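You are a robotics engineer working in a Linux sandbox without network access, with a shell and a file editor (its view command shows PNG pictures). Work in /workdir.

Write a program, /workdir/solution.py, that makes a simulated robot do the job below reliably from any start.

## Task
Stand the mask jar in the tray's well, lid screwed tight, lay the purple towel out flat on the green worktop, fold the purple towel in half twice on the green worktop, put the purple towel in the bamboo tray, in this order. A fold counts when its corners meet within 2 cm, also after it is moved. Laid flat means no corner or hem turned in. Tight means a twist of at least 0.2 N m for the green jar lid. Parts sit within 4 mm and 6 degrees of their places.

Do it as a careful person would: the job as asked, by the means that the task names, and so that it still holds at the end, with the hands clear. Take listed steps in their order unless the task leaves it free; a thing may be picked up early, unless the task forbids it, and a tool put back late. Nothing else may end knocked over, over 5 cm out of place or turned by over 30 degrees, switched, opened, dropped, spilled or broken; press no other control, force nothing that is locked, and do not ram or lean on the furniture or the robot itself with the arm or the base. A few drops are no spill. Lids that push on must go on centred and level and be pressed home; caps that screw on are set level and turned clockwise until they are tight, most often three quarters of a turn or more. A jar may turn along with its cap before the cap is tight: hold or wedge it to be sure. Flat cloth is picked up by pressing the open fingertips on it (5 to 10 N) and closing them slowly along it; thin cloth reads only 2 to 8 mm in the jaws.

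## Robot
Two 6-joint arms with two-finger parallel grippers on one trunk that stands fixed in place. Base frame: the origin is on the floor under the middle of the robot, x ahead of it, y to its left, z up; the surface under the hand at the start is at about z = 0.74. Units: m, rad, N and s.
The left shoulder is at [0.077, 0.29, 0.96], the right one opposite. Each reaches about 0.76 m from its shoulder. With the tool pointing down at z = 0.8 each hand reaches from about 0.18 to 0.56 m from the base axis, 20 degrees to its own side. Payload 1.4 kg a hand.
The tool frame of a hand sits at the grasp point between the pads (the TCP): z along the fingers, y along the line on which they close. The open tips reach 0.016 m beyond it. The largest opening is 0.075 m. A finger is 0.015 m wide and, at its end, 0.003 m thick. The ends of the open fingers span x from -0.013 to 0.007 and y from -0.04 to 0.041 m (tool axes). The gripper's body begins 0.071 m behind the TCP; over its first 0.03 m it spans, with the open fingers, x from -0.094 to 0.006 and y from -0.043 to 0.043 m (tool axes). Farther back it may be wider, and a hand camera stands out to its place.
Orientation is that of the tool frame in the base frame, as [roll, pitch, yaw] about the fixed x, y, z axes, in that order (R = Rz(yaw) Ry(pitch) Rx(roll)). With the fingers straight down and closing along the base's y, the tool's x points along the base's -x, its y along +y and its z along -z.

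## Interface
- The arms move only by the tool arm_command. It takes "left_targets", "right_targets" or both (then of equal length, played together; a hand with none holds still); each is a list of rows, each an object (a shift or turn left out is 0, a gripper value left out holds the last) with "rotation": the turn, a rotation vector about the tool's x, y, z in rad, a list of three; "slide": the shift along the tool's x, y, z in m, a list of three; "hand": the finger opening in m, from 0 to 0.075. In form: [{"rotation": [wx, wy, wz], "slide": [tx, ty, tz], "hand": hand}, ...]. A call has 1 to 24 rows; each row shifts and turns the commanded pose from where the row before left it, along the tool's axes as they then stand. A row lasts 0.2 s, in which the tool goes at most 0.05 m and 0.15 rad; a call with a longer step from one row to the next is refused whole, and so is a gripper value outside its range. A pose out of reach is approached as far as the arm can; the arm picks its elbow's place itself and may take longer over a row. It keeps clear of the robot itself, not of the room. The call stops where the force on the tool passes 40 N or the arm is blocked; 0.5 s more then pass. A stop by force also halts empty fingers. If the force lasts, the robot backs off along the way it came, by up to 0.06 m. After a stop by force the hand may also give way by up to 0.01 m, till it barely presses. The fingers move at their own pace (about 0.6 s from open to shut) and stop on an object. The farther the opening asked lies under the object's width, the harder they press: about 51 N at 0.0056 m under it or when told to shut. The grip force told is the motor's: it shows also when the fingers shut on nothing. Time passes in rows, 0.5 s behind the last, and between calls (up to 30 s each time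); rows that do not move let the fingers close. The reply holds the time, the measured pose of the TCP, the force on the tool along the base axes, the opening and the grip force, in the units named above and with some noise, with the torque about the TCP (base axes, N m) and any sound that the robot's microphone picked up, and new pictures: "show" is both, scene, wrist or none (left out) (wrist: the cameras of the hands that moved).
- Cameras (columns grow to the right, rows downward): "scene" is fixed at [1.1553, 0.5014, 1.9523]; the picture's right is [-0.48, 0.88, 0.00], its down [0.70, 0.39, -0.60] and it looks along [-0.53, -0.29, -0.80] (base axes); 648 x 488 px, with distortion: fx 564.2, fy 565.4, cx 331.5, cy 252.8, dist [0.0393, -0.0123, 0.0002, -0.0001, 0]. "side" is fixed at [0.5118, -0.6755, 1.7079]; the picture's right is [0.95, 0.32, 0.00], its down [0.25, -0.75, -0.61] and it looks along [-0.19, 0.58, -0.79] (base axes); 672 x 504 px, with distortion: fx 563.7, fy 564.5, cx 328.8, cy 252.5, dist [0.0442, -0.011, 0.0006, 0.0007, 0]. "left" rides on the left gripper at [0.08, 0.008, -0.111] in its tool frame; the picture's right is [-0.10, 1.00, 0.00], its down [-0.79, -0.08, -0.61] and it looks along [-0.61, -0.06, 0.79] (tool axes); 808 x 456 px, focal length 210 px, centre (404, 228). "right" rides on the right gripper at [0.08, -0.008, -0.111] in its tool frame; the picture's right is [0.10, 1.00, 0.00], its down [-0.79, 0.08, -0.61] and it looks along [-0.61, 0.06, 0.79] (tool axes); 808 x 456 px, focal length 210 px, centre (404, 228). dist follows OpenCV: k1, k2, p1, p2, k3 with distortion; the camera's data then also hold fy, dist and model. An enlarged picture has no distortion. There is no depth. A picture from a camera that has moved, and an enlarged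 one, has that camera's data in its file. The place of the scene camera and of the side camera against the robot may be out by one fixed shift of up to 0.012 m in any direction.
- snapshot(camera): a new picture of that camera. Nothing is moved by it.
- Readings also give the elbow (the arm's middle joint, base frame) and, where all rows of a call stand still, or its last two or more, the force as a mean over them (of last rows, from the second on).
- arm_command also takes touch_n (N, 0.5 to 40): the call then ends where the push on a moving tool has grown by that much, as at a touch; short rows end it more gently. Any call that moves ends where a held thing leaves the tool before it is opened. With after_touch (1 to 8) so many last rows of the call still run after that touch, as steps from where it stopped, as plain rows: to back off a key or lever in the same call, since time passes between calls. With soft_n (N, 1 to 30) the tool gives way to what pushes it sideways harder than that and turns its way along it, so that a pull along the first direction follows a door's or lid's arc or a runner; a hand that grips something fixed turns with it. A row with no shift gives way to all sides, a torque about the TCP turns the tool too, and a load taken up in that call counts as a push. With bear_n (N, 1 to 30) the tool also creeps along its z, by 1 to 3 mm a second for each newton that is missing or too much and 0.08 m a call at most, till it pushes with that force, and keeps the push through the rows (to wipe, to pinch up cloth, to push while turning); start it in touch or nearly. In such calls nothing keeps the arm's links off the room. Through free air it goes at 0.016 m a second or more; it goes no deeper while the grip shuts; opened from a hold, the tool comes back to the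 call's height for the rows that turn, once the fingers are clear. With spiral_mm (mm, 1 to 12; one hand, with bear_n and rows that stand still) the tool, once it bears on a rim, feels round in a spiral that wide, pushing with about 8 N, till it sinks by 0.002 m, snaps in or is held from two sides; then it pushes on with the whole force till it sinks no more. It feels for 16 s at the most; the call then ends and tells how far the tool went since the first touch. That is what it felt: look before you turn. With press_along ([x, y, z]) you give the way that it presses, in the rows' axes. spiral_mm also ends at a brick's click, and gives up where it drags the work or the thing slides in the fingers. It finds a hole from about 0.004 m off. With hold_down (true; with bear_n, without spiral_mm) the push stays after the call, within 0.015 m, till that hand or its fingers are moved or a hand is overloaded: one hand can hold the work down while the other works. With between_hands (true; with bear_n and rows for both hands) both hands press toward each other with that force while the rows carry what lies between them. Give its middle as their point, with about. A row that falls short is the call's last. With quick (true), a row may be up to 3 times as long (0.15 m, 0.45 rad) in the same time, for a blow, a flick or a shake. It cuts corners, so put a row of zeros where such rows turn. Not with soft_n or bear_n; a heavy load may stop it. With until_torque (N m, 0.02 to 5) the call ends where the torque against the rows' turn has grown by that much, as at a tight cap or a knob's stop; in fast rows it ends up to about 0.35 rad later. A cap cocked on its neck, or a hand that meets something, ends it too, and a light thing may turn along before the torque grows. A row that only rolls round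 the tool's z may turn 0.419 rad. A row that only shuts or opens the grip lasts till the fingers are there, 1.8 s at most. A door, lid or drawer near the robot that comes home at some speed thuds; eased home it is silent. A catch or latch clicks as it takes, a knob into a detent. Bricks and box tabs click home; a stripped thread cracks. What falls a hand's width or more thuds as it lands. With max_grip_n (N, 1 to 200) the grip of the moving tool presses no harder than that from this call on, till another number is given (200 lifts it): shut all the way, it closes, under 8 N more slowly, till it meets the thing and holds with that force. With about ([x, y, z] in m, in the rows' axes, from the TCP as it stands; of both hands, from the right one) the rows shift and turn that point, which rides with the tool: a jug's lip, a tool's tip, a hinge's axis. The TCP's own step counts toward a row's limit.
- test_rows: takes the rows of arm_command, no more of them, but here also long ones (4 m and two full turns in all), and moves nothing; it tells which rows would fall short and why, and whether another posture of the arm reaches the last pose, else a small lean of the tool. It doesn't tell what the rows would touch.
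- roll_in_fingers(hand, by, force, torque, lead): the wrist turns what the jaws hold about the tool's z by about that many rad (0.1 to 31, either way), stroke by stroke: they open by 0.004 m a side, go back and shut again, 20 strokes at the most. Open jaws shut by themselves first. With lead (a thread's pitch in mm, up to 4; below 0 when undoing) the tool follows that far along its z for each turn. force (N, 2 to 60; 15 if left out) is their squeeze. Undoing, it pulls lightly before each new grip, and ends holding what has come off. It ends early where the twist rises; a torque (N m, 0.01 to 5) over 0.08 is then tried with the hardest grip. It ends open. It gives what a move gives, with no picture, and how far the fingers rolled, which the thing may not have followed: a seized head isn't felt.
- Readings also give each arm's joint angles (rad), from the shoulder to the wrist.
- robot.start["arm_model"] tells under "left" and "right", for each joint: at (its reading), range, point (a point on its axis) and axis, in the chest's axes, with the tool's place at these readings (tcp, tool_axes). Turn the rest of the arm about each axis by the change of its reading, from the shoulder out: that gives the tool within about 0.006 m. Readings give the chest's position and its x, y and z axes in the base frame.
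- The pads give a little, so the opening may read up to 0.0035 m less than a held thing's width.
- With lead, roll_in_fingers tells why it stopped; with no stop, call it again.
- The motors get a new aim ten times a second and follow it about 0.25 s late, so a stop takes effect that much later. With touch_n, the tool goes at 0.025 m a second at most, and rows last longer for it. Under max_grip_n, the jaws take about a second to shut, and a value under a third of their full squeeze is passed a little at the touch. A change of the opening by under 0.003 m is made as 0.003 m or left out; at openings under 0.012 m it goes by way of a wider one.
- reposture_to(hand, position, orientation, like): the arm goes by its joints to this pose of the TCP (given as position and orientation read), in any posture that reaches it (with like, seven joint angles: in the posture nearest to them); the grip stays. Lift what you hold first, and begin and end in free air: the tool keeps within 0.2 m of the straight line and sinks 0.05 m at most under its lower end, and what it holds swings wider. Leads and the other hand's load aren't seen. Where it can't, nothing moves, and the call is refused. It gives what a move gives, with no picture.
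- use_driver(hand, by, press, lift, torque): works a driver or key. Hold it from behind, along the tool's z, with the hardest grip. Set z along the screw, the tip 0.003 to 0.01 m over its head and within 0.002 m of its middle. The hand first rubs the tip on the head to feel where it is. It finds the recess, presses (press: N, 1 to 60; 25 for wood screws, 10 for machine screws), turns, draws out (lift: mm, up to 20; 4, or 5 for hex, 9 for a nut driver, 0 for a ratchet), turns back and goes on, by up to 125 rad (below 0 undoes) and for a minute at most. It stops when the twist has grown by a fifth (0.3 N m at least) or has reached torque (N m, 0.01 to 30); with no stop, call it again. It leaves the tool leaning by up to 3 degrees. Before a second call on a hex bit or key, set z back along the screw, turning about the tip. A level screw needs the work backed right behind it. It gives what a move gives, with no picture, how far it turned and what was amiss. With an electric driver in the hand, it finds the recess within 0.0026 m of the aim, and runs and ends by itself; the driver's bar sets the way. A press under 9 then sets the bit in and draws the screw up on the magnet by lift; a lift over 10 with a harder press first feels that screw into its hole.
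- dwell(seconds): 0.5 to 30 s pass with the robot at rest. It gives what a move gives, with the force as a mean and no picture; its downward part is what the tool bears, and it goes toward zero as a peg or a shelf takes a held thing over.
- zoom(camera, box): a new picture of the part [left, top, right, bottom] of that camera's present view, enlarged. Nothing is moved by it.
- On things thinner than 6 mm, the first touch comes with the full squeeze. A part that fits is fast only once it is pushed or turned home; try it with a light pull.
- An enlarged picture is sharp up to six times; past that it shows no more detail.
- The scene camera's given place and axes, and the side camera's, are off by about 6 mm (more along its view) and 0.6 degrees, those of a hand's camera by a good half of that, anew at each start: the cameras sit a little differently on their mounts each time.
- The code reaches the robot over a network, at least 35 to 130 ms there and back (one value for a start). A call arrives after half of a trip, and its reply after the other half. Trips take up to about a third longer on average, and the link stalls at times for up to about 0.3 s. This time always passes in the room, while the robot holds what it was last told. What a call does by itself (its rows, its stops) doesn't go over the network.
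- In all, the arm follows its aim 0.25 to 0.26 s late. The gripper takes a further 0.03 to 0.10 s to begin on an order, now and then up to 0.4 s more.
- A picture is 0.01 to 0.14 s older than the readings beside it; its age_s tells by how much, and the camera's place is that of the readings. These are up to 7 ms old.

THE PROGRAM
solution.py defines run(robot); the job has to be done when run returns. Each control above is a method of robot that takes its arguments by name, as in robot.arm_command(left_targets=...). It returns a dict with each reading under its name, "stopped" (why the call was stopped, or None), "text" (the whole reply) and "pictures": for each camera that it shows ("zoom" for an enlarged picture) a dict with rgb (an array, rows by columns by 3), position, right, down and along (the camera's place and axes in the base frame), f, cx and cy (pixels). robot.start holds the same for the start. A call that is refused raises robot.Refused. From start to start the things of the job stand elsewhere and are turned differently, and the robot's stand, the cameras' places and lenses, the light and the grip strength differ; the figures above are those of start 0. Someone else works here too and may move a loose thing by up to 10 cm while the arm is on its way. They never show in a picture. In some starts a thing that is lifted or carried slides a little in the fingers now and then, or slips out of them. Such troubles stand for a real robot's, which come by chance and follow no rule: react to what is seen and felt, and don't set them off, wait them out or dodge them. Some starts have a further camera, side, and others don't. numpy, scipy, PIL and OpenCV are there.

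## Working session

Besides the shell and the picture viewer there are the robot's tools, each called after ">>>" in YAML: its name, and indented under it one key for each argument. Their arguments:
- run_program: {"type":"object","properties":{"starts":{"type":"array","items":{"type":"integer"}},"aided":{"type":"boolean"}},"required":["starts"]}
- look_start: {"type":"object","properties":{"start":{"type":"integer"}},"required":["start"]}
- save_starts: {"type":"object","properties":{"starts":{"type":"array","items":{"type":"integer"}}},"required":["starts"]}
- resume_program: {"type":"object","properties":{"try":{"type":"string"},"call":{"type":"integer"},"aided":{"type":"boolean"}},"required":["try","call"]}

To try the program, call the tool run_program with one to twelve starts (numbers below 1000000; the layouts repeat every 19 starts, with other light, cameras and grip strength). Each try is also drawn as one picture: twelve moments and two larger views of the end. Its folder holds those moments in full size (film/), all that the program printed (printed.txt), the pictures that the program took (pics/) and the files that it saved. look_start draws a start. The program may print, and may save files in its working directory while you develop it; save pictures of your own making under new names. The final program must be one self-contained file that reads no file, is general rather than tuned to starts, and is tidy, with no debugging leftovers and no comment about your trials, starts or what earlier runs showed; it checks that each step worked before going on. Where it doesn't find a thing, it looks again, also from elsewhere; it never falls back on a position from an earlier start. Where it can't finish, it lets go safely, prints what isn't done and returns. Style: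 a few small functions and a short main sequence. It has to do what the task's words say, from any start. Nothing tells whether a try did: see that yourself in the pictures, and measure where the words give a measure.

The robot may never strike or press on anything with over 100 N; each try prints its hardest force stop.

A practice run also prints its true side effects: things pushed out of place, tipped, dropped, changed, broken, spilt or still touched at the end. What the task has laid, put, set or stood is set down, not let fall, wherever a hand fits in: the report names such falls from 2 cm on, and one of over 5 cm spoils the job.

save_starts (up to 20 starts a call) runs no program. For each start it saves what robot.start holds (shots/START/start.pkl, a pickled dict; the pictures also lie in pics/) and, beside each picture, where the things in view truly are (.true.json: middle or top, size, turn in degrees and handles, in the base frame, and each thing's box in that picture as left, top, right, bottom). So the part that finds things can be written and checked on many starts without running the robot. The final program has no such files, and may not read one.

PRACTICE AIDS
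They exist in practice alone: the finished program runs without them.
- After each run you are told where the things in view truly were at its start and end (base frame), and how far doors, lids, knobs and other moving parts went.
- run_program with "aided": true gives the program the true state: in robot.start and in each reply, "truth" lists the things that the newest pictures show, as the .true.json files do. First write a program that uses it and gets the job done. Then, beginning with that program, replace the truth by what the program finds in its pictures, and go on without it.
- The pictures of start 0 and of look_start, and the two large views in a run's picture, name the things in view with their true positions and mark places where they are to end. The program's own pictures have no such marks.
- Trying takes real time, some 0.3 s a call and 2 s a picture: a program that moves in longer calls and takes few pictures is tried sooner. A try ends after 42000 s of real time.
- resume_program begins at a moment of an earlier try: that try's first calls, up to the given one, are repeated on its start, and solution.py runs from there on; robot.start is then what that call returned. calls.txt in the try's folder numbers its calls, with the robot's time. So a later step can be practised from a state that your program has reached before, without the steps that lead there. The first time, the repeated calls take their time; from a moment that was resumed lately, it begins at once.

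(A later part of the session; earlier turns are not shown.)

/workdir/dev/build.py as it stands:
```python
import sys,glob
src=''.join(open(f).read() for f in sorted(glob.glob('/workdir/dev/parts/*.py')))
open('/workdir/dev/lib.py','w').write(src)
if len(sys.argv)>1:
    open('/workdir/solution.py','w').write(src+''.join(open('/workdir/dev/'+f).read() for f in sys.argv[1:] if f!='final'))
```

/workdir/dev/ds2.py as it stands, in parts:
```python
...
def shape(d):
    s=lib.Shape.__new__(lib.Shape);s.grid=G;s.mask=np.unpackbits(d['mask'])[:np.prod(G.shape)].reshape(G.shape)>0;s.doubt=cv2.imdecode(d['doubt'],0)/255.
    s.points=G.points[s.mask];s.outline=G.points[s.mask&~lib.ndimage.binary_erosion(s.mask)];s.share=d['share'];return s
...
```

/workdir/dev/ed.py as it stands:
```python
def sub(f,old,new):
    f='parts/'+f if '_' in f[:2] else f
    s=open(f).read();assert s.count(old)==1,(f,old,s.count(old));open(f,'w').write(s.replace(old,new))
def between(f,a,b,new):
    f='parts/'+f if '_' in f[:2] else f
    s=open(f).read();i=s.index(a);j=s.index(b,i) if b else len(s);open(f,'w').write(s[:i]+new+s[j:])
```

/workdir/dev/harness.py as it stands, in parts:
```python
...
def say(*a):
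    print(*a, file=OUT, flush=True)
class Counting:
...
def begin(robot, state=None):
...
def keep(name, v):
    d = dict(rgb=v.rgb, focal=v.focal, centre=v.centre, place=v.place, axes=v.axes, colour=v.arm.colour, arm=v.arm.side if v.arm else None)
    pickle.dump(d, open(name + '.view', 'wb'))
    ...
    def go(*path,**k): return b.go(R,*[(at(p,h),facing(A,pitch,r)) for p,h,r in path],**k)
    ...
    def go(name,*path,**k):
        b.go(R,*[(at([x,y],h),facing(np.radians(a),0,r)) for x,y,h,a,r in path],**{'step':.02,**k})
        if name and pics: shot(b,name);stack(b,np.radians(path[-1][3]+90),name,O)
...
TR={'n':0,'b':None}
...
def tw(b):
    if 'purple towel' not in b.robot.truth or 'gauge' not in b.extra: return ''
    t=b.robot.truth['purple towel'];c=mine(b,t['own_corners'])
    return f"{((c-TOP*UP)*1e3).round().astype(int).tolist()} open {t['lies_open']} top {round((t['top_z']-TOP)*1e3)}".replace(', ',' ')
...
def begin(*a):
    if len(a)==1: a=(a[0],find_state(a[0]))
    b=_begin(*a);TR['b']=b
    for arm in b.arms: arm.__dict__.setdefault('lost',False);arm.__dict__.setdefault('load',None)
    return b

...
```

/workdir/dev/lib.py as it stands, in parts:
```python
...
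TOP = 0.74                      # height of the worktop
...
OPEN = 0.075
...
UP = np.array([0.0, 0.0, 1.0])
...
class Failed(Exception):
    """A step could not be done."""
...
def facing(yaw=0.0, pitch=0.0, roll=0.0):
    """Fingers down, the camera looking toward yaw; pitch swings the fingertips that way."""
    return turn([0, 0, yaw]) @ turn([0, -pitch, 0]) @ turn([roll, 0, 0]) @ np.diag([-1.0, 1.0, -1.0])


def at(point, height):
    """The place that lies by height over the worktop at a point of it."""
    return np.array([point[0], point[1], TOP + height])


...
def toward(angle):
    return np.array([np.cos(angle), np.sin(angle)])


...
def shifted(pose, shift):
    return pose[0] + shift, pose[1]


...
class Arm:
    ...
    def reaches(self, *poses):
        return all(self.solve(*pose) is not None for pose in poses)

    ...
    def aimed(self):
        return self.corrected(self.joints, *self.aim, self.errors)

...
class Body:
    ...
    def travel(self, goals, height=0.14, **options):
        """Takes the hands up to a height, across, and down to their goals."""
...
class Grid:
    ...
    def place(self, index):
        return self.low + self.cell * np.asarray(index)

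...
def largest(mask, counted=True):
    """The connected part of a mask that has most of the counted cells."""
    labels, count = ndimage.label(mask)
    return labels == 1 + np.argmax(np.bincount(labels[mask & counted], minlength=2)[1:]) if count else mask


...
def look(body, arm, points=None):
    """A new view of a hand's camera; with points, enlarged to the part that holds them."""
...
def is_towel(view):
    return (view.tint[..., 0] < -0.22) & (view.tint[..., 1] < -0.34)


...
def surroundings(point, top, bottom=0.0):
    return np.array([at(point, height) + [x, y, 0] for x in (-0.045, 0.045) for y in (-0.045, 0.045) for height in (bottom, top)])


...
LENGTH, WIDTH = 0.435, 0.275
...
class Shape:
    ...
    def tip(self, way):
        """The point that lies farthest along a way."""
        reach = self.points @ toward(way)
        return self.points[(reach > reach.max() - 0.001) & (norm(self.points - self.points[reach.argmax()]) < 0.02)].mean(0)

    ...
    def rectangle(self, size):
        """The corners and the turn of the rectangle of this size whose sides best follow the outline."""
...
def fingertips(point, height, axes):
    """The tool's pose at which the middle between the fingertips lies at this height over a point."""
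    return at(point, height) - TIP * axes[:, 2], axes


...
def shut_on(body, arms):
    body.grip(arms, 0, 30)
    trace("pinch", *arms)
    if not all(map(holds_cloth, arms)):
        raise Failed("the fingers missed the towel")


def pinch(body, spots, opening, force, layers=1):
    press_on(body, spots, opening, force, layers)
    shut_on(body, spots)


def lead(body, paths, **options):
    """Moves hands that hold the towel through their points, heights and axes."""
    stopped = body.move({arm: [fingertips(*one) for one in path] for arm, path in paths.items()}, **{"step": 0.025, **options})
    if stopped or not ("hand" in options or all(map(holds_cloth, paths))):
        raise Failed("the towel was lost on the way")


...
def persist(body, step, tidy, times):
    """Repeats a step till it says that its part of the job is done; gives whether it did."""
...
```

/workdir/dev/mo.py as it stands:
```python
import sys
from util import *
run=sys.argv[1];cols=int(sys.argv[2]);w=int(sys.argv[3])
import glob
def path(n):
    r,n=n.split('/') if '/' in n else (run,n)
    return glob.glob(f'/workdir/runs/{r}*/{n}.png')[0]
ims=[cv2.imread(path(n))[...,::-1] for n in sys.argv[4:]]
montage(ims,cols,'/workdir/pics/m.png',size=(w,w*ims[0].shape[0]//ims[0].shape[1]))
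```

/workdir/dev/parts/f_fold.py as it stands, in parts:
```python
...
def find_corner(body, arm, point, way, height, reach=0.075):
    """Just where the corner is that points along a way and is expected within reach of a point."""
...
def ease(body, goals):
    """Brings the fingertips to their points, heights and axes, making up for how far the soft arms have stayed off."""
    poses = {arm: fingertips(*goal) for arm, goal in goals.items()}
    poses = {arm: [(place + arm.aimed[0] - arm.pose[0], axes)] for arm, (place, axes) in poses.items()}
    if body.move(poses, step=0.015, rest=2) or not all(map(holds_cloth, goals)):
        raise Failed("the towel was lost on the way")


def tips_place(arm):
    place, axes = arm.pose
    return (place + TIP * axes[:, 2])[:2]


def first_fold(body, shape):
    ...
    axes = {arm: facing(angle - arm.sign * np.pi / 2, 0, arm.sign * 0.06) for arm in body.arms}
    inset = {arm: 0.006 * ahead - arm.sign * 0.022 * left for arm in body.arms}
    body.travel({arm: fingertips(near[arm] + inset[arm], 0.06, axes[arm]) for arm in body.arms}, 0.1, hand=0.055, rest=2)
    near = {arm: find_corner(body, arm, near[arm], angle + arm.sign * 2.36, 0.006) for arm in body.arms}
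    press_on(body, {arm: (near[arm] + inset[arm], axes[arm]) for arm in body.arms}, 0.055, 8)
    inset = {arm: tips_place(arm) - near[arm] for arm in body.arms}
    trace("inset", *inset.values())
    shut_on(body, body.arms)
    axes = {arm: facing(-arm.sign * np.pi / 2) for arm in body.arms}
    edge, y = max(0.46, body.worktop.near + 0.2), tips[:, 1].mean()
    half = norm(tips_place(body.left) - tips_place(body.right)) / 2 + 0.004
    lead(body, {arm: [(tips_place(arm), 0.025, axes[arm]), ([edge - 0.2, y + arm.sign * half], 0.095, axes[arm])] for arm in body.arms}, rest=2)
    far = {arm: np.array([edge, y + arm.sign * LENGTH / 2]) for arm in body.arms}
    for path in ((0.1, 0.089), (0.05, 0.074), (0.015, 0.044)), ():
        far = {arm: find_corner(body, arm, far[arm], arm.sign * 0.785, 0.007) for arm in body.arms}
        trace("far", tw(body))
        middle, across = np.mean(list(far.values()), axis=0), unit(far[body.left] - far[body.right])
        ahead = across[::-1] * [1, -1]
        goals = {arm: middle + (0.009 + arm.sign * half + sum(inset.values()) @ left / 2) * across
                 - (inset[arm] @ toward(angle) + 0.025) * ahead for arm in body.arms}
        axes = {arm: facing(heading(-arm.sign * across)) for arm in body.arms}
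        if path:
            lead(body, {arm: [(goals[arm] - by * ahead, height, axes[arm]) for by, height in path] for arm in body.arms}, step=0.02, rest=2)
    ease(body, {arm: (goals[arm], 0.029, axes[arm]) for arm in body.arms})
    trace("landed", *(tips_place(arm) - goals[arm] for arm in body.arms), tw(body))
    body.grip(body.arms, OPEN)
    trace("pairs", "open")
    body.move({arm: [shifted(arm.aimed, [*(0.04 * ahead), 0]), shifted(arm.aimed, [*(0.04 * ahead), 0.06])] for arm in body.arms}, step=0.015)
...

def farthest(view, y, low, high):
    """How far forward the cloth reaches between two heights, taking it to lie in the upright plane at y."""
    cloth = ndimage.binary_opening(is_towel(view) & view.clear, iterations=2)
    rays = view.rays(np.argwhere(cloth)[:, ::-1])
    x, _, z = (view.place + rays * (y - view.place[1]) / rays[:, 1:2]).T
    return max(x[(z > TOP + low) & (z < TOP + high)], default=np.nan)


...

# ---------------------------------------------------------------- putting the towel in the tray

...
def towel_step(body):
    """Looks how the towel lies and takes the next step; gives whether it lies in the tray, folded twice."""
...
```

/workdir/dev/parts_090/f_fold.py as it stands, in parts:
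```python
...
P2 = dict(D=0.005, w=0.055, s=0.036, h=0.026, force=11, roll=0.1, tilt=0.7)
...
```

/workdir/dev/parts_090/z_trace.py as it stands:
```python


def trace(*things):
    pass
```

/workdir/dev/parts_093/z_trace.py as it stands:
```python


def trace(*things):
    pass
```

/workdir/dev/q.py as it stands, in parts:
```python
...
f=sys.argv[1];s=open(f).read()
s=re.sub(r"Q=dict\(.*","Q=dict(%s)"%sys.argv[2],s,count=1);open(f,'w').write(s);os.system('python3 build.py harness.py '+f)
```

>>> resume_program:
  try: "097_start52"
  call: 336
  aided: true

```text
start 52: the program ran to its end; ended at 691 s after 44 calls; force stops 0; side effects: none; picture: runs/099_start52/film.png
truly, at the start (base frame, m): mask jar middle [0.506, 0.336, 0.764], turned 11.0 degrees; green jar lid middle [0.432, 0.227, 0.747], turned -24.0 degrees; purple towel middle [0.466, 0.062, 0.762], its own corners [[0.374, 0.005, 0.743], [0.54, -0.039, 0.743], [0.602, 0.11, 0.743], [0.375, 0.006, 0.769]], 27% lying open; green worktop top [0.535, -0.012, 0.74], turned -90.0 degrees; tray top [0.401, -0.348, 0.745], turned -90.0 degrees; compact lid middle [0.405, 0.57, 0.814], turned to -0.0 degrees (shut 0.0, open 115.0); blush compact middle [0.405, 0.57, 0.805], turned -90.0 degrees; tester wipe middle [0.504, 0.517, 0.804], its own corners [[0.473, 0.55, 0.803], [0.475, 0.49, 0.803], [0.535, 0.484, 0.803], [0.533, 0.544, 0.803]], 100% lying open; stray mascara middle [0.495, 0.63, 0.86], turned 0.0 degrees; tester brush middle [0.438, 0.687, 0.808], turned 86.0 degrees; bamboo tray middle [0.437, -0.348, 0.753], turned -90.0 degrees; tester brush middle [0.438, 0.727, 0.808], turned 86.0 degrees; glass cloth middle [0.638, 0.588, 0.803], its own corners [[0.559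, 0.66, 0.804], [0.567, 0.512, 0.803], [0.714, 0.517, 0.803], [0.706, 0.665, 0.803]], 100% lying open
truly, at the end (base frame, m): mask jar middle [0.571, -0.347, 0.769], turned -88.0 degrees; green jar lid middle [0.571, -0.347, 0.79], turned -4.0 degrees; purple towel middle [0.376, -0.079, 0.752], its own corners [[0.454, 0.0, 0.756], [0.45, -0.003, 0.766], [0.449, 0.027, 0.743], [0.447, 0.034, 0.748]], 27% lying open; green worktop top [0.535, -0.012, 0.74], turned -90.0 degrees; tray top [0.401, -0.348, 0.745], turned -90.0 degrees; tester wipe middle [0.504, 0.517, 0.804], its own corners [[0.473, 0.55, 0.803], [0.475, 0.49, 0.803], [0.535, 0.484, 0.803], [0.533, 0.544, 0.803]], 100% lying open; blush compact middle [0.405, 0.57, 0.805], turned -90.0 degrees; compact lid middle [0.405, 0.57, 0.814], turned to -0.0 degrees (shut 0.0, open 115.0); stray mascara middle [0.495, 0.63, 0.86], turned 0.0 degrees; glass cloth middle [0.638, 0.588, 0.803], its own corners [[0.559, 0.66, 0.804], [0.567, 0.512, 0.803], [0.714, 0.517, 0.803], [0.706, 0.665, 0.803]], 100% lying open; bamboo tray middle [0.437, -0.348, 0.753], turned -90.0 degrees; tester brush middle [0.438, 0.687, 0.808], turned 86.0 degrees; tester brush middle [0.438, 0.727, 0.808], turned 86.0 degrees
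truly, parts that move: compact lid turns from 0 (shut) to 115 (open) degrees: -0 at the start, -0 to -0 on the way, -0 at the end
```

```bash
cd /workdir/dev; tail -n +3 ../runs/099_start52/dev.txt | cut -c1-170; python3 mo.py ../runs/099_start52 4 400 sa sb sc sd la lb lc ld ra rb rc rd
```

```text
342 corner r [ 459. -151.] seen-true [(0, -20.4, -8.0), (1, -4.3, 3.0)]
345 pinch r [407 -137 18] [0.16 0.15 -0.01] Fz 9.1 gap 12.2
348 corner r [456.  20.] seen-true [(2, -5.3, 6.9), (3, -2.3, -0.1)]
353 pinch r [392 -27 41] [0.29 -0.53 -0.05] Fz 1.0 gap 5.3
355 sa [[472 -19 30] [464 -33 41] [465 16 3] [462 23 9]] open 0.27 top 45 gaps 75.0 5.3
359 tips [396.3 -34.6] r [392 -27 41] [0.29 -0.53 -0.05] Fz 1.0 gap 5.3
361 sb [[462 -72 87] [457 -91 90] [465 16 3] [462 23 10]] open 0.27 top 114 gaps 75.0 5.1
365 tips [391.8 -87.3] r [389 -87 99] [0.15 -0.02 -0.0] Fz -0.2 gap 5.1
367 sc [[466 -15 44] [452 -35 62] [465 22 3] [463 28 10]] open 0.27 top 62 gaps 75.0 5.1
371 tips [395.9 -21.7] r [389 -13 41] [0.44 -0.6 -0.23] Fz 1.3 gap 5.1
375 sd [[470 -5 16] [466 -8 26] [465 22 3] [463 29 8]] open 0.27 top 36 gaps 75.0 36.3
379 tips [398.9  28. ] r [390 35 106] [0.56 -0.46 -0.42] Fz -0.2 gap 36.3
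380 FOLD2 at [466, 9] along [13, 20, -15, -17] across [1, 3, -4, 0] z [3, 8, 16, 26] spread 37
```

View /workdir/pics/m.png

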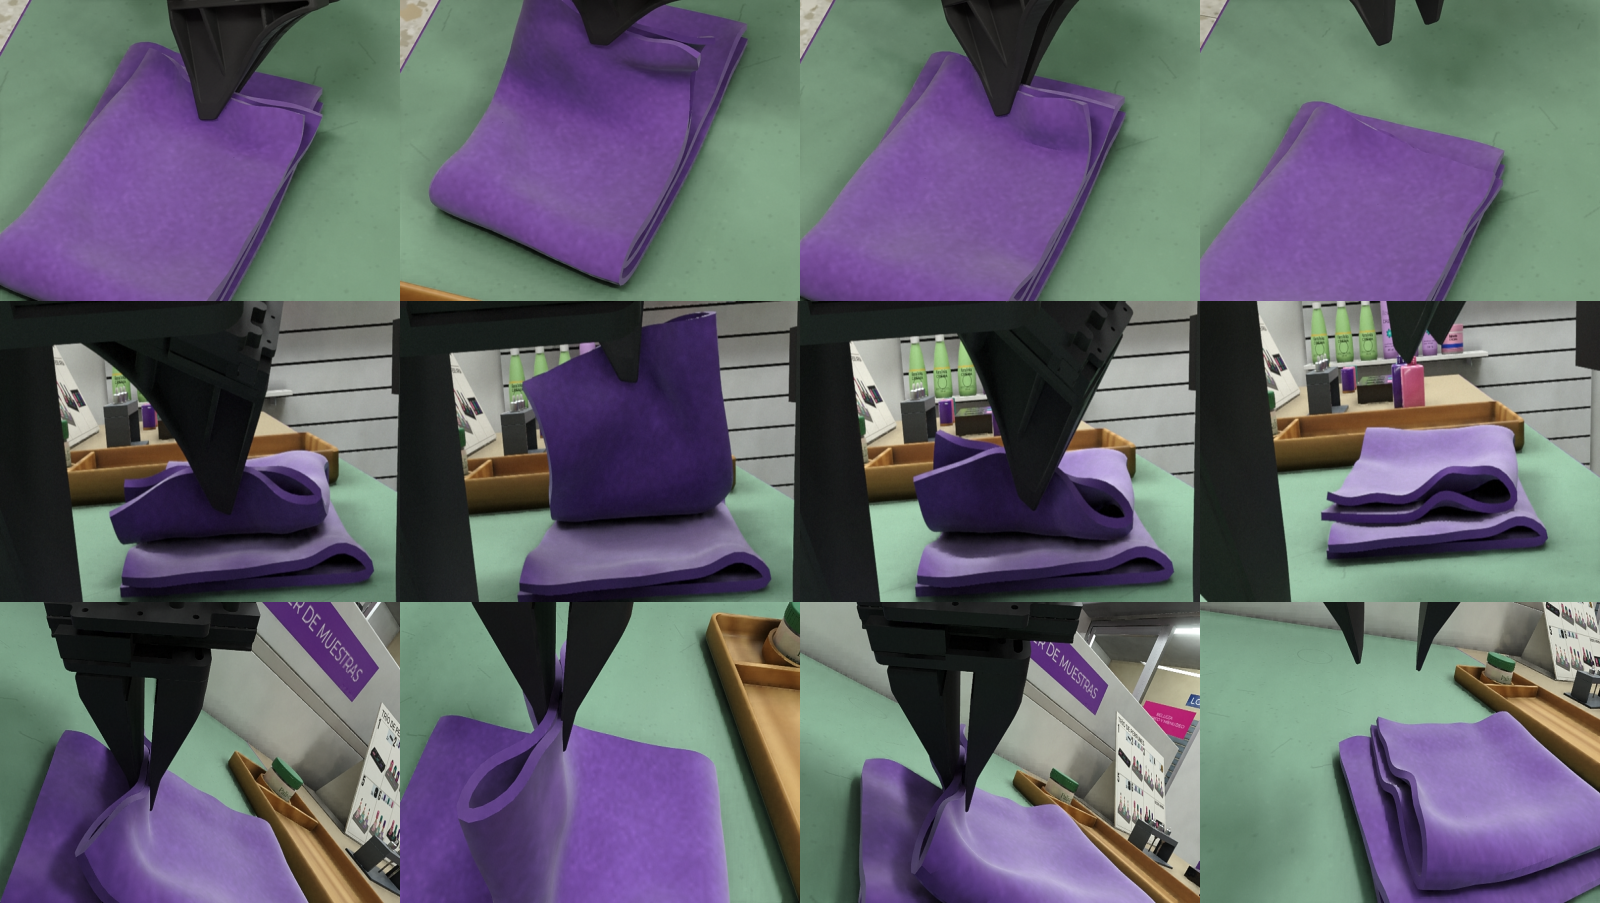

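```bash
cd /workdir/dev; cp -r parts parts_097; cat > /tmp/e.py <<'E'
from ed import *
between('f_fold.py','def farthest(','# ---------------------------------------------------------------- putting','''def profile(view, y):
    """How far forward and how high the cloth is that a view shows, taking it to lie in the upright plane at y."""
    rays = view.rays(np.argwhere(largest(ndimage.binary_opening(is_towel(view) & view.clear, iterations=2)))[:, ::-1])
    return (view.place + rays * (y - view.place[1]) / rays[:, 1:2] - TOP * UP).T[::2]


def overhang(body, corner):
    """How far forward of a corner the end in the right hand reaches."""
    view = look(body, body.left, surroundings(corner, 0.1))
    (x, height), (lower_x, lower_height) = profile(view, tips_place(body.right)[1]), profile(view, corner[1])
    beyond = max(x[height > 0.05], default=1) - max(lower_x[lower_height < 0.02], default=0)
    trace("beyond", beyond, view)
    if abs(beyond) > 0.04:
        raise Failed("the towel's ends were not seen together")
    return beyond


def bite(body):
    """How far the right hand's fingertips are from the edge and from the corner of the end that stands between them."""
    tips = tips_place(body.right)
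    view = look(body, body.left, surroundings(tips + [0.02, 0], 0.19, 0.1))
    x, height = profile(view, tips[1])
    tops = [max(height[abs(x - tips[0] - by) < 0.001], default=0) for by in np.arange(-0.02, 0.031, 0.002)]
    depth, width = (tops[0] + tops[-1]) / 2 - min(tops), max(x[height > 0.1], default=0) - tips[0]
    trace("bite", depth, width, min(tops), view)
    return depth, width


def take_end(body, shape):
    """The right hand pinches the strip's right end, with one finger on the worktop beside it."""
    arm, angle = body.right, shape.rectangle((WIDTH / 2, LENGTH))[1]
    corner, inset = shape.tip(angle - 1.1), 0.005 * toward(angle + np.pi / 2) - 0.055 * toward(angle)
    axes = facing(angle, 0.15, 0.1)
    body.travel({arm: fingertips(corner + inset, 0.07, axes)}, 0.1, hand=OPEN, rest=2)
    pinch(body, {arm: (find_corner(body, arm, corner, angle - 1.25, 0.007) + inset, axes)}, OPEN, 11, layers=2)


def turn_over(body, goal):
    axes = facing(0, 0.15)
    lead(body, {body.right: [(goal - [0, by], height, axes) for by, height in ((0.12, 0.14), (0.05, 0.094), (0.012, 0.055))]}, step=0.02, rest=2)


def land(body, goal):
    """Lowers the turned end, and opens the upper finger: the end uncurls and leans on the lower one."""
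    arm, axes = body.right, facing(0, 0.15, -0.7)
    lead(body, {arm: [(goal - [0, 0.008], 0.036, axes)]}, step=0.02, rest=2)
    ease(body, {arm: (goal, 0.026, axes)})
    trace("landed", tips_place(arm) - goal, goal); trace("stack", "held")
    body.go(arm, shifted(arm.aimed, -0.018 * axes[:, 1]), step=0.006, hand=(0.012, 0.05), rest=2)
    trace("stack", "open")


def second_fold(body, shape):
    """The right hand draws the strip toward itself and turns its end over. Pinched up, that end is curled;
    so it is let uncurl and taken again, and then laid on the other end while the left hand's camera watches."""
    take_end(body, shape)
    arm, axes = body.right, facing(0, 0.15)
    x, rim = tips_place(arm)[0], body.tray.middle[1] + 0.095
    lead(body, {arm: [(tips_place(arm), 0.025, axes), ([x, rim], 0.115, axes), ([x, rim - 0.05], 0.175, axes),
                      ([x, rim + 0.1], 0.14, axes)]}, rest=2)
    corner = find_corner(body, arm, np.array([x + 0.045, rim + 0.255]), 0.785, 0.013)
    goal = corner - [0.063, 0.05]
    turn_over(body, goal)
    land(body, goal)
    body.go(arm, shifted(arm.aimed, 0.018 * arm.aimed[1][:, 1]), step=0.006, hand=(0.05, 0.014), rest=0)
    shut_on(body, [arm])
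    lead(body, {arm: [(goal - [0, 0.035], 0.07, axes), (goal - [0, 0.12], 0.14, axes)]})
    body.travel({body.left: (at(corner + [-0.05, 0.13], 0.1), facing(-np.pi / 2, 0.45))}, 0.1, hand=OPEN, rest=2)
    depth, width = bite(body)
    corner = find_corner(body, arm, corner, 0.95, 0.013, 0.035)
    goal = corner - [width + P2['w'], depth + P2['d']]
    body.go(body.left, shifted(body.left.aimed, [0, 0.05, 0]), rest=0)
    turn_over(body, goal)
    overhang(body, corner)
    body.go(body.left, shifted(body.left.aimed, [0, 0.1, 0.02]), rest=0)
    land(body, goal)
    body.go(arm, shifted(arm.aimed, [0, 0.04, 0.005]), shifted(arm.aimed, [0, 0.05, 0.06]), step=0.015)
    trace("stack", "FOLD2")


''')
sub('f_fold.py','''        goals = {arm: middle + (0.009 + arm.sign * half + sum(inset.values()) @ left / 2) * across
                 - (inset[arm] @ toward(angle) + 0.025) * ahead for arm in body.arms}''','''        goals = {arm: middle + (P2['y'] + arm.sign * (half - P2['slack']) + sum(inset.values()) @ left / 2) * across - tail[arm] * ahead
                 for arm in body.arms}''')
sub('f_fold.py','''    axes = {arm: facing(-arm.sign * np.pi / 2) for arm in body.arms}
''','''    tail = {arm: inset[arm] @ ahead + 0.0255 - 0.0055 * arm.sign - 8 * max(0, 0.0043 - arm.gap) for arm in body.arms}
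    axes = {arm: facing(-arm.sign * np.pi / 2) for arm in body.arms}
''')
open('parts/z_trace.py','a').write("P2=dict(w=0.004,d=0.002,y=0.009,slack=0.0)\n")
open('harness.py','a').write('''
_trace5=trace
def trace(tag,*a):
    b=TR['b']
    if tag=='bite':
        v=a[-1];cv2.imwrite(f'b{b.robot.n}.png',v.rgb[::-1,::-1,::-1]);keep(f'b{b.robot.n}',v);_trace5(tag,np.array(a[:-1]),tips_place(b.right),b.right,tw(b))
    else: _trace5(tag,*a)
''')
E
PYTHONPATH=. python3 /tmp/e.py; cat > exp72.py <<'E'
Q=dict(n=1)
def run(robot):
    b=begin(robot);P2.update(Q)
    try:
        for i in range(Q['n']):
            if towel_step(b): break
    except Exception:
        import traceback;say(traceback.format_exc())
E
python3 build.py harness.py exp72.py
```

```text
(no output)
```

>>> resume_program:
  try: "097_start52"
  call: 336
  aided: true

```text
start 52: the program ran to its end; ended at 699 s after 38 calls; force stops 0; side effects: none; picture: runs/100_start52/film.png
truly, at the start (base frame, m): mask jar middle [0.506, 0.336, 0.764], turned 11.0 degrees; green jar lid middle [0.432, 0.227, 0.747], turned -24.0 degrees; purple towel middle [0.466, 0.062, 0.762], its own corners [[0.374, 0.005, 0.743], [0.54, -0.039, 0.743], [0.602, 0.11, 0.743], [0.375, 0.006, 0.769]], 27% lying open; green worktop top [0.535, -0.012, 0.74], turned -90.0 degrees; tray top [0.401, -0.348, 0.745], turned -90.0 degrees; compact lid middle [0.405, 0.57, 0.814], turned to -0.0 degrees (shut 0.0, open 115.0); blush compact middle [0.405, 0.57, 0.805], turned -90.0 degrees; tester wipe middle [0.504, 0.517, 0.804], its own corners [[0.473, 0.55, 0.803], [0.475, 0.49, 0.803], [0.535, 0.484, 0.803], [0.533, 0.544, 0.803]], 100% lying open; stray mascara middle [0.495, 0.63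, 0.86], turned 0.0 degrees; tester brush middle [0.438, 0.687, 0.808], turned 86.0 degrees; bamboo tray middle [0.437, -0.348, 0.753], turned -90.0 degrees; tester brush middle [0.438, 0.727, 0.808], turned 86.0 degrees; glass cloth middle [0.638, 0.588, 0.803], its own corners [[0.559, 0.66, 0.804], [0.567, 0.512, 0.803], [0.714, 0.517, 0.803], [0.706, 0.665, 0.803]], 100% lying open
truly, at the end (base frame, m): mask jar middle [0.571, -0.347, 0.769], turned -88.0 degrees; green jar lid middle [0.571, -0.347, 0.79], turned -4.0 degrees; purple towel middle [0.381, -0.075, 0.752], its own corners [[0.466, 0.013, 0.756], [0.463, 0.004, 0.766], [0.455, 0.019, 0.743], [0.452, 0.027, 0.747]], 27% lying open; green worktop top [0.535, -0.012, 0.74], turned -90.0 degrees; tray top [0.401, -0.348, 0.745], turned -90.0 degrees; tester wipe middle [0.504, 0.517, 0.804], its own corners [[0.473, 0.55, 0.803], [0.475, 0.49, 0.803], [0.535, 0.484, 0.803], [0.533, 0.544, 0.803]], 100% lying open; compact lid middle [0.405, 0.57, 0.814], turned to -0.0 degrees (shut 0.0, open 115.0); blush compact middle [0.405, 0.57, 0.805], turned -90.0 degrees; stray mascara middle [0.495, 0.63, 0.86], turned 0.0 degrees; glass cloth middle [0.638, 0.588, 0.803], its own corners [[0.559, 0.66, 0.804], [0.567, 0.512, 0.803], [0.714, 0.517, 0.803], [0.706, 0.665, 0.803]], 100% lying open; tester brush middle [0.438, 0.687, 0.808], turned 86.0 degrees; bamboo tray middle [0.437, -0.348, 0.753], turned -90.0 degrees; tester brush middle [0.438, 0.727, 0.808], turned 86.0 degrees
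truly, parts that move: compact lid turns from 0 (shut) to 115 (open) degrees: -0 at the start, -0 to -0 on the way, -0 at the end
```

```bash
cd /workdir/dev; tail -n +3 ../runs/100_start52/dev.txt | cut -c1-190; cd ../runs/100_start52; python3 ../../dev/mo.py . 2 600 $(ls b3*.png l3*.png | sed 's/.png//')
```

```text
342 corner r [ 459. -152.] seen-true [(0, -20.2, -8.3), (1, -4.1, 2.7)]
345 pinch r [408 -138 18] [0.16 0.15 -0.01] Fz 9.6 gap 12.2
348 corner r [456.  18.] seen-true [(2, -5.0, 6.8), (3, -3.1, 0.8)]
351 landed [2.3 0.2] [393.  -31.5]
352 held at [463, -8] along [20, 26, -6, -41] across [-2, 1, -12, 13] z [3, 8, 27, 56] spread 68
354 open at [467, -2] along [15, 21, -12, -23] across [2, 5, -8, 1] z [3, 9, 33, 41] spread 44
356 pinch r [393 -20 44] [0.29 -0.53 -0.05] Fz 0.3 gap 5.3
360 bite [ 22.4  54.8 119.5] [ 393.9 -152.9] r [392 -153 154] [0.15 -0.01 -0.01] Fz -0.5 gap 5.1 [[459 -130 137] [454 -163 144] [464 13 3] [462 19 10]] open 0.29 top 167
362 corner r [459.  18.] seen-true [(2, -4.9, 5.7), (3, -2.9, -0.4)]
366 beyond -0.8 true 0.9
369 landed [3.8 1.8] [400.4  -6.1]
370 held at [474, 7] along [7, 14, -3, -18] across [2, 5, -7, 0] z [3, 7, 25, 43] spread 32
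372 open at [474, 9] along [5, 12, -4, -13] across [4, 6, -7, -3] z [3, 8, 28, 34] spread 27
374 FOLD2 at [475, 10] along [3, 11, -3, -12] across [4, 7, -7, -4] z [3, 7, 16, 26] spread 25Traceback (most recent call last):
  File "/workdir/runs/100_start52/../../dev/mo.py", line 8, in <module>
    ims=[cv2.imread(path(n))[...,::-1] for n in sys.argv[4:]]
                    ~~~~^^^
  File "/workdir/runs/100_start52/../../dev/mo.py", line 7, in path
    return glob.glob(f'/workdir/runs/{r}*/{n}.png')[0]
           ~~~~~~~~~~~~~~~~~~~~~~~~~~~~~~~~~~~~~~~~^^^
IndexError: list index out of range
```

View /workdir/pics/m.png

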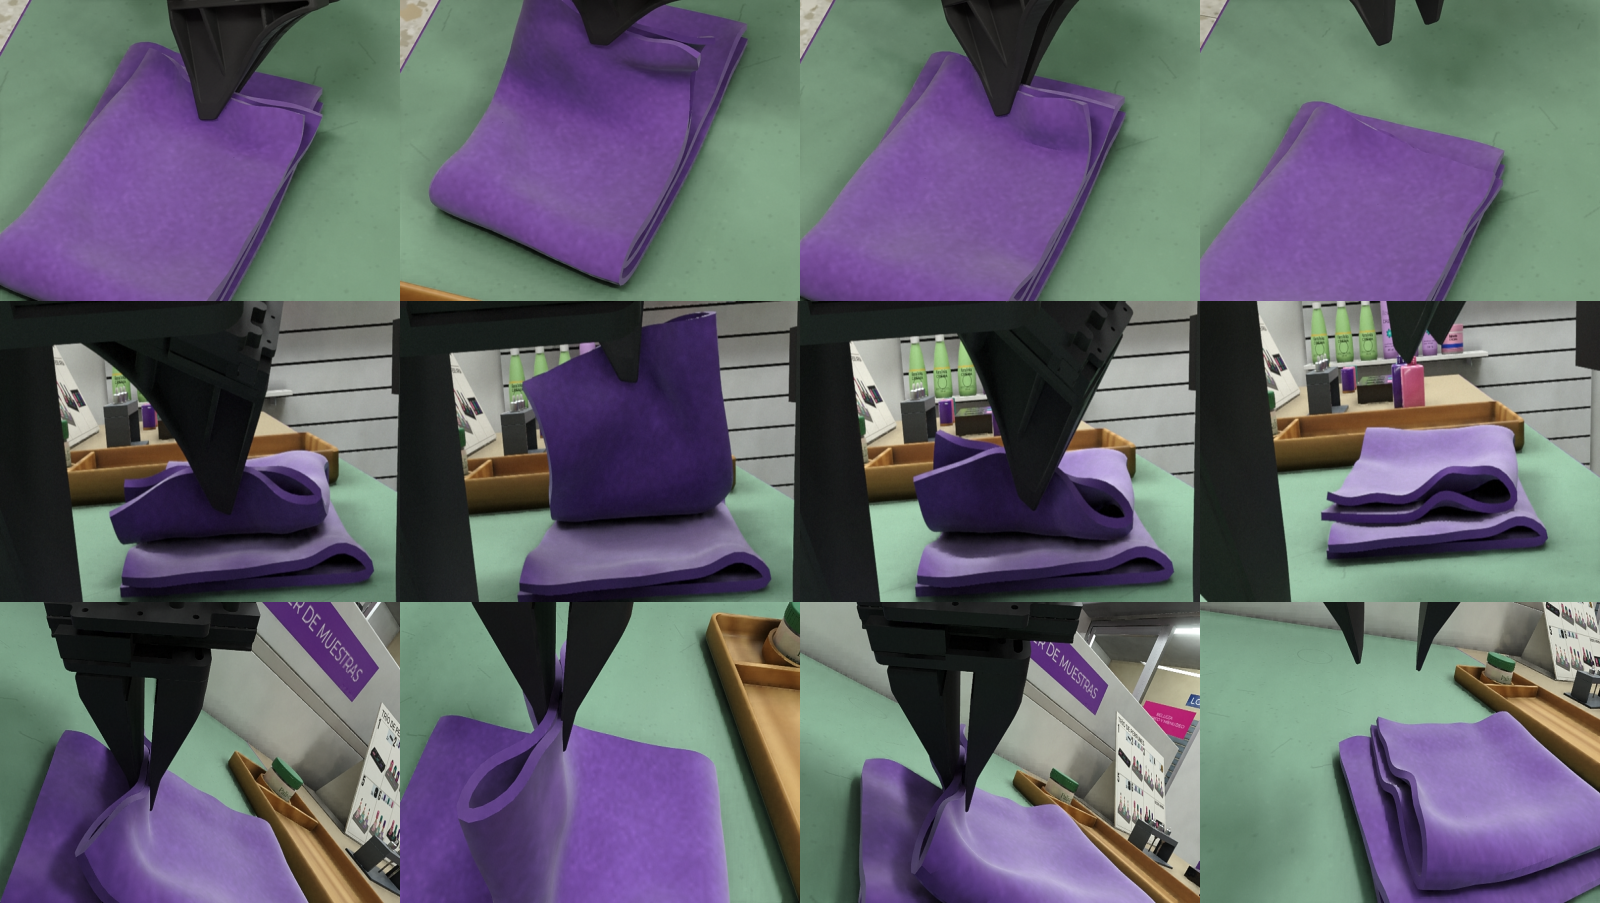

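```bash
cd /workdir/dev; python3 mo.py 100_start52 2 600 b360 l366
```

```text
(no output)
```

View /workdir/pics/m.png

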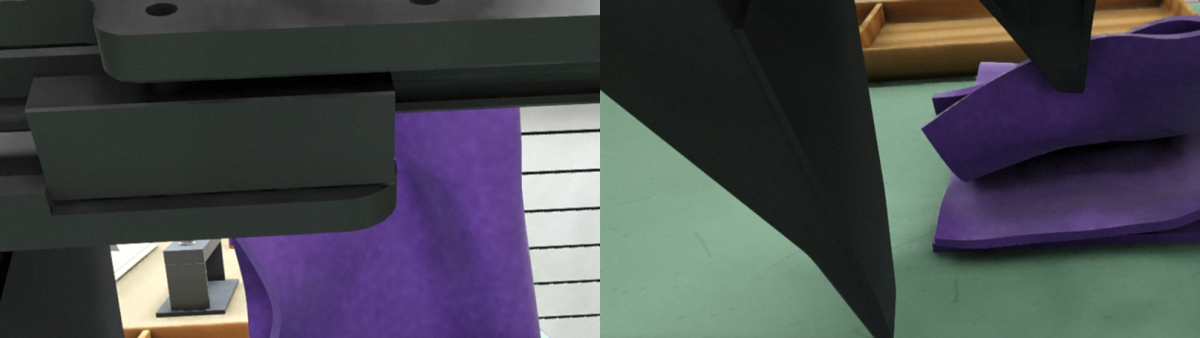

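```bash
cd /workdir/dev; cat > /tmp/e.py <<'E'
from ed import *
between('f_fold.py','    view = look(body, body.left, surroundings(tips + [0.02, 0], 0.19, 0.1))','    trace("bite"','''    view = look(body, body.left, surroundings(tips + [0.02, 0], 0.14, 0.08))
    (x, height), places = profile(view, tips[1]), tips[0] + np.arange(-0.02, 0.031, 0.002)
    tops = np.array([max(height[abs(x - place) < 0.001], default=0) for place in places])
    depth, width = (tops[0] + tops[-1]) / 2 - min(tops), max(x[height > 0.08], default=0) - places[tops < min(tops) + 0.004].mean()
''')
sub('f_fold.py','''(goal - [0, 0.12], 0.14, axes)]})
    body.travel({body.left: (at(corner + [-0.05, 0.13], 0.1), facing(-np.pi / 2, 0.45))}, 0.1, hand=OPEN, rest=2)''','''(goal - [0, 0.065], 0.1, axes)]})
    body.travel({body.left: (at(corner + [-0.04, 0.12], 0.18), facing(-np.pi / 2, 0.35))}, 0.1, hand=OPEN, rest=2)''')
sub('f_fold.py','''    body.go(body.left, shifted(body.left.aimed, [0, 0.05, 0]), rest=0)
''','''    body.go(body.left, (at(corner + [-0.035, 0.17], 0.08), facing(-np.pi / 2, 0.45)), rest=0)
''')
sub('z_trace.py',"w=0.004,d=0.002","w=0.006,d=-0.006")
E
PYTHONPATH=. python3 /tmp/e.py; python3 build.py harness.py exp72.py
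```

```text
(no output)
```

>>> resume_program:
  try: "097_start52"
  call: 336
  aided: true

```text
start 52: the program ran to its end; ended at 699 s after 38 calls; force stops 0; side effects: none; picture: runs/101_start52/film.png
truly, at the start (base frame, m): mask jar middle [0.506, 0.336, 0.764], turned 11.0 degrees; green jar lid middle [0.432, 0.227, 0.747], turned -24.0 degrees; purple towel middle [0.466, 0.062, 0.762], its own corners [[0.374, 0.005, 0.743], [0.54, -0.039, 0.743], [0.602, 0.11, 0.743], [0.375, 0.006, 0.769]], 27% lying open; green worktop top [0.535, -0.012, 0.74], turned -90.0 degrees; tray top [0.401, -0.348, 0.745], turned -90.0 degrees; compact lid middle [0.405, 0.57, 0.814], turned to -0.0 degrees (shut 0.0, open 115.0); blush compact middle [0.405, 0.57, 0.805], turned -90.0 degrees; tester wipe middle [0.504, 0.517, 0.804], its own corners [[0.473, 0.55, 0.803], [0.475, 0.49, 0.803], [0.535, 0.484, 0.803], [0.533, 0.544, 0.803]], 100% lying open; stray mascara middle [0.495, 0.63, 0.86], turned 0.0 degrees; tester brush middle [0.438, 0.687, 0.808], turned 86.0 degrees; bamboo tray middle [0.437, -0.348, 0.753], turned -90.0 degrees; tester brush middle [0.438, 0.727, 0.808], turned 86.0 degrees; glass cloth middle [0.638, 0.588, 0.803], its own corners [[0.559, 0.66, 0.804], [0.567, 0.512, 0.803], [0.714, 0.517, 0.803], [0.706, 0.665, 0.803]], 100% lying open
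truly, at the end (base frame, m): mask jar middle [0.571, -0.347, 0.769], turned -88.0 degrees; green jar lid middle [0.571, -0.347, 0.79], turned -4.0 degrees; purple towel middle [0.377, -0.076, 0.751], its own corners [[0.454, 0.024, 0.754], [0.45, 0.01, 0.765], [0.454, 0.017, 0.743], [0.451, 0.024, 0.747]], 27% lying open; green worktop top [0.535, -0.012, 0.74], turned -90.0 degrees; tray top [0.401, -0.348, 0.745], turned -90.0 degrees; tester wipe middle [0.504, 0.517, 0.804], its own corners [[0.473, 0.55, 0.803], [0.475, 0.49, 0.803], [0.535, 0.484, 0.803], [0.533, 0.544, 0.803]], 100% lying open; compact lid middle [0.405, 0.57, 0.814], turned to -0.0 degrees (shut 0.0, open 115.0); blush compact middle [0.405, 0.57, 0.805], turned -90.0 degrees; stray mascara middle [0.495, 0.63, 0.86], turned 0.0 degrees; glass cloth middle [0.638, 0.588, 0.803], its own corners [[0.559, 0.66, 0.804], [0.567, 0.512, 0.803], [0.714, 0.517, 0.803], [0.706, 0.665, 0.803]], 100% lying open; tester brush middle [0.438, 0.687, 0.808], turned 86.0 degrees; bamboo tray middle [0.437, -0.348, 0.753], turned -90.0 degrees; tester brush middle [0.438, 0.727, 0.808], turned 86.0 degrees
truly, parts that move: compact lid turns from 0 (shut) to 115 (open) degrees: -0 at the start, -0 to -0 on the way, -0 at the end
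```

```bash
cd /workdir/dev; tail -n +9 ../runs/101_start52/dev.txt | cut -c1-190; python3 mo.py 101_start52 2 500 b360 l366
```

```text
356 pinch r [395 -24 45] [0.29 -0.52 -0.05] Fz 0.8 gap 5.1
360 bite [ 17.6  60.1 100.9] [ 393.8 -101.6] r [391 -101 113] [0.16 -0.02 -0.01] Fz -0.3 gap 4.8 [[453 -71 105] [450 -113 105] [462 7 3] [459 14 10]] open 0.26 top 124
362 corner r [457.  14.] seen-true [(2, -4.8, 7.5), (3, -1.8, 0.5)]
366 beyond -12.9 true -7.0
369 landed [2.9 0.6] [391.1   2.6]
370 held at [468, 11] along [-1, 7, 7, -12] across [-3, -1, -1, 6] z [3, 8, 20, 40] spread 20
372 open at [468, 12] along [-1, 7, 4, -10] across [-2, 1, -1, 3] z [3, 7, 23, 34] spread 17
374 FOLD2 at [468, 13] along [-2, 5, 5, -9] across [-2, 1, -2, 2] z [3, 7, 14, 25] spread 15
```

View /workdir/pics/m.png

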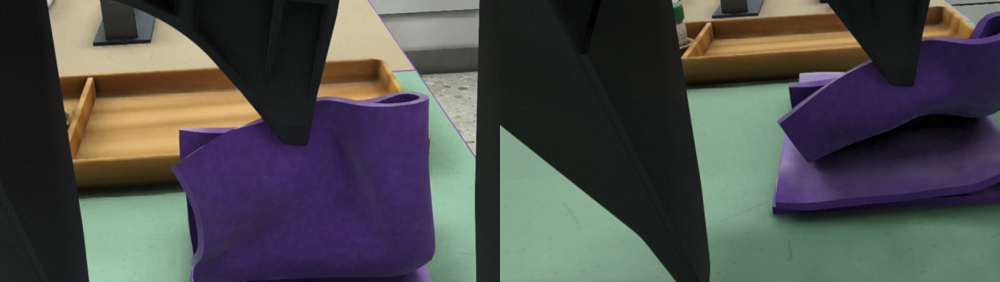

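```bash
cd /workdir/dev; cat > exp73.py <<'E'
Q=dict(cycles=3)
def run(robot):
    t=time.time()
    try:
        b=begin(robot);k=int(abs(b.left.errors[1])*1e6)
        if not b.tight: say('JAR DONE',persist(b,jar_step,put_back,16))
        for i in range(Q['cycles']):
            s=(0,.004,.008)[(k+i)%3];P2.update(slack=s,y=.01+s/2);say(b.robot.n,'PARAMS',P2)
            say('TOWEL DONE',persist(b,towel_step,lay_down,20));b.folds=0;b.tried=[]
            if b.robot.n>650: break
        say('wall',time.time()-t,b.reply['t'])
    except Exception:
        import traceback;say(traceback.format_exc())
E
python3 build.py harness.py exp73.py
```

```text
(no output)
```

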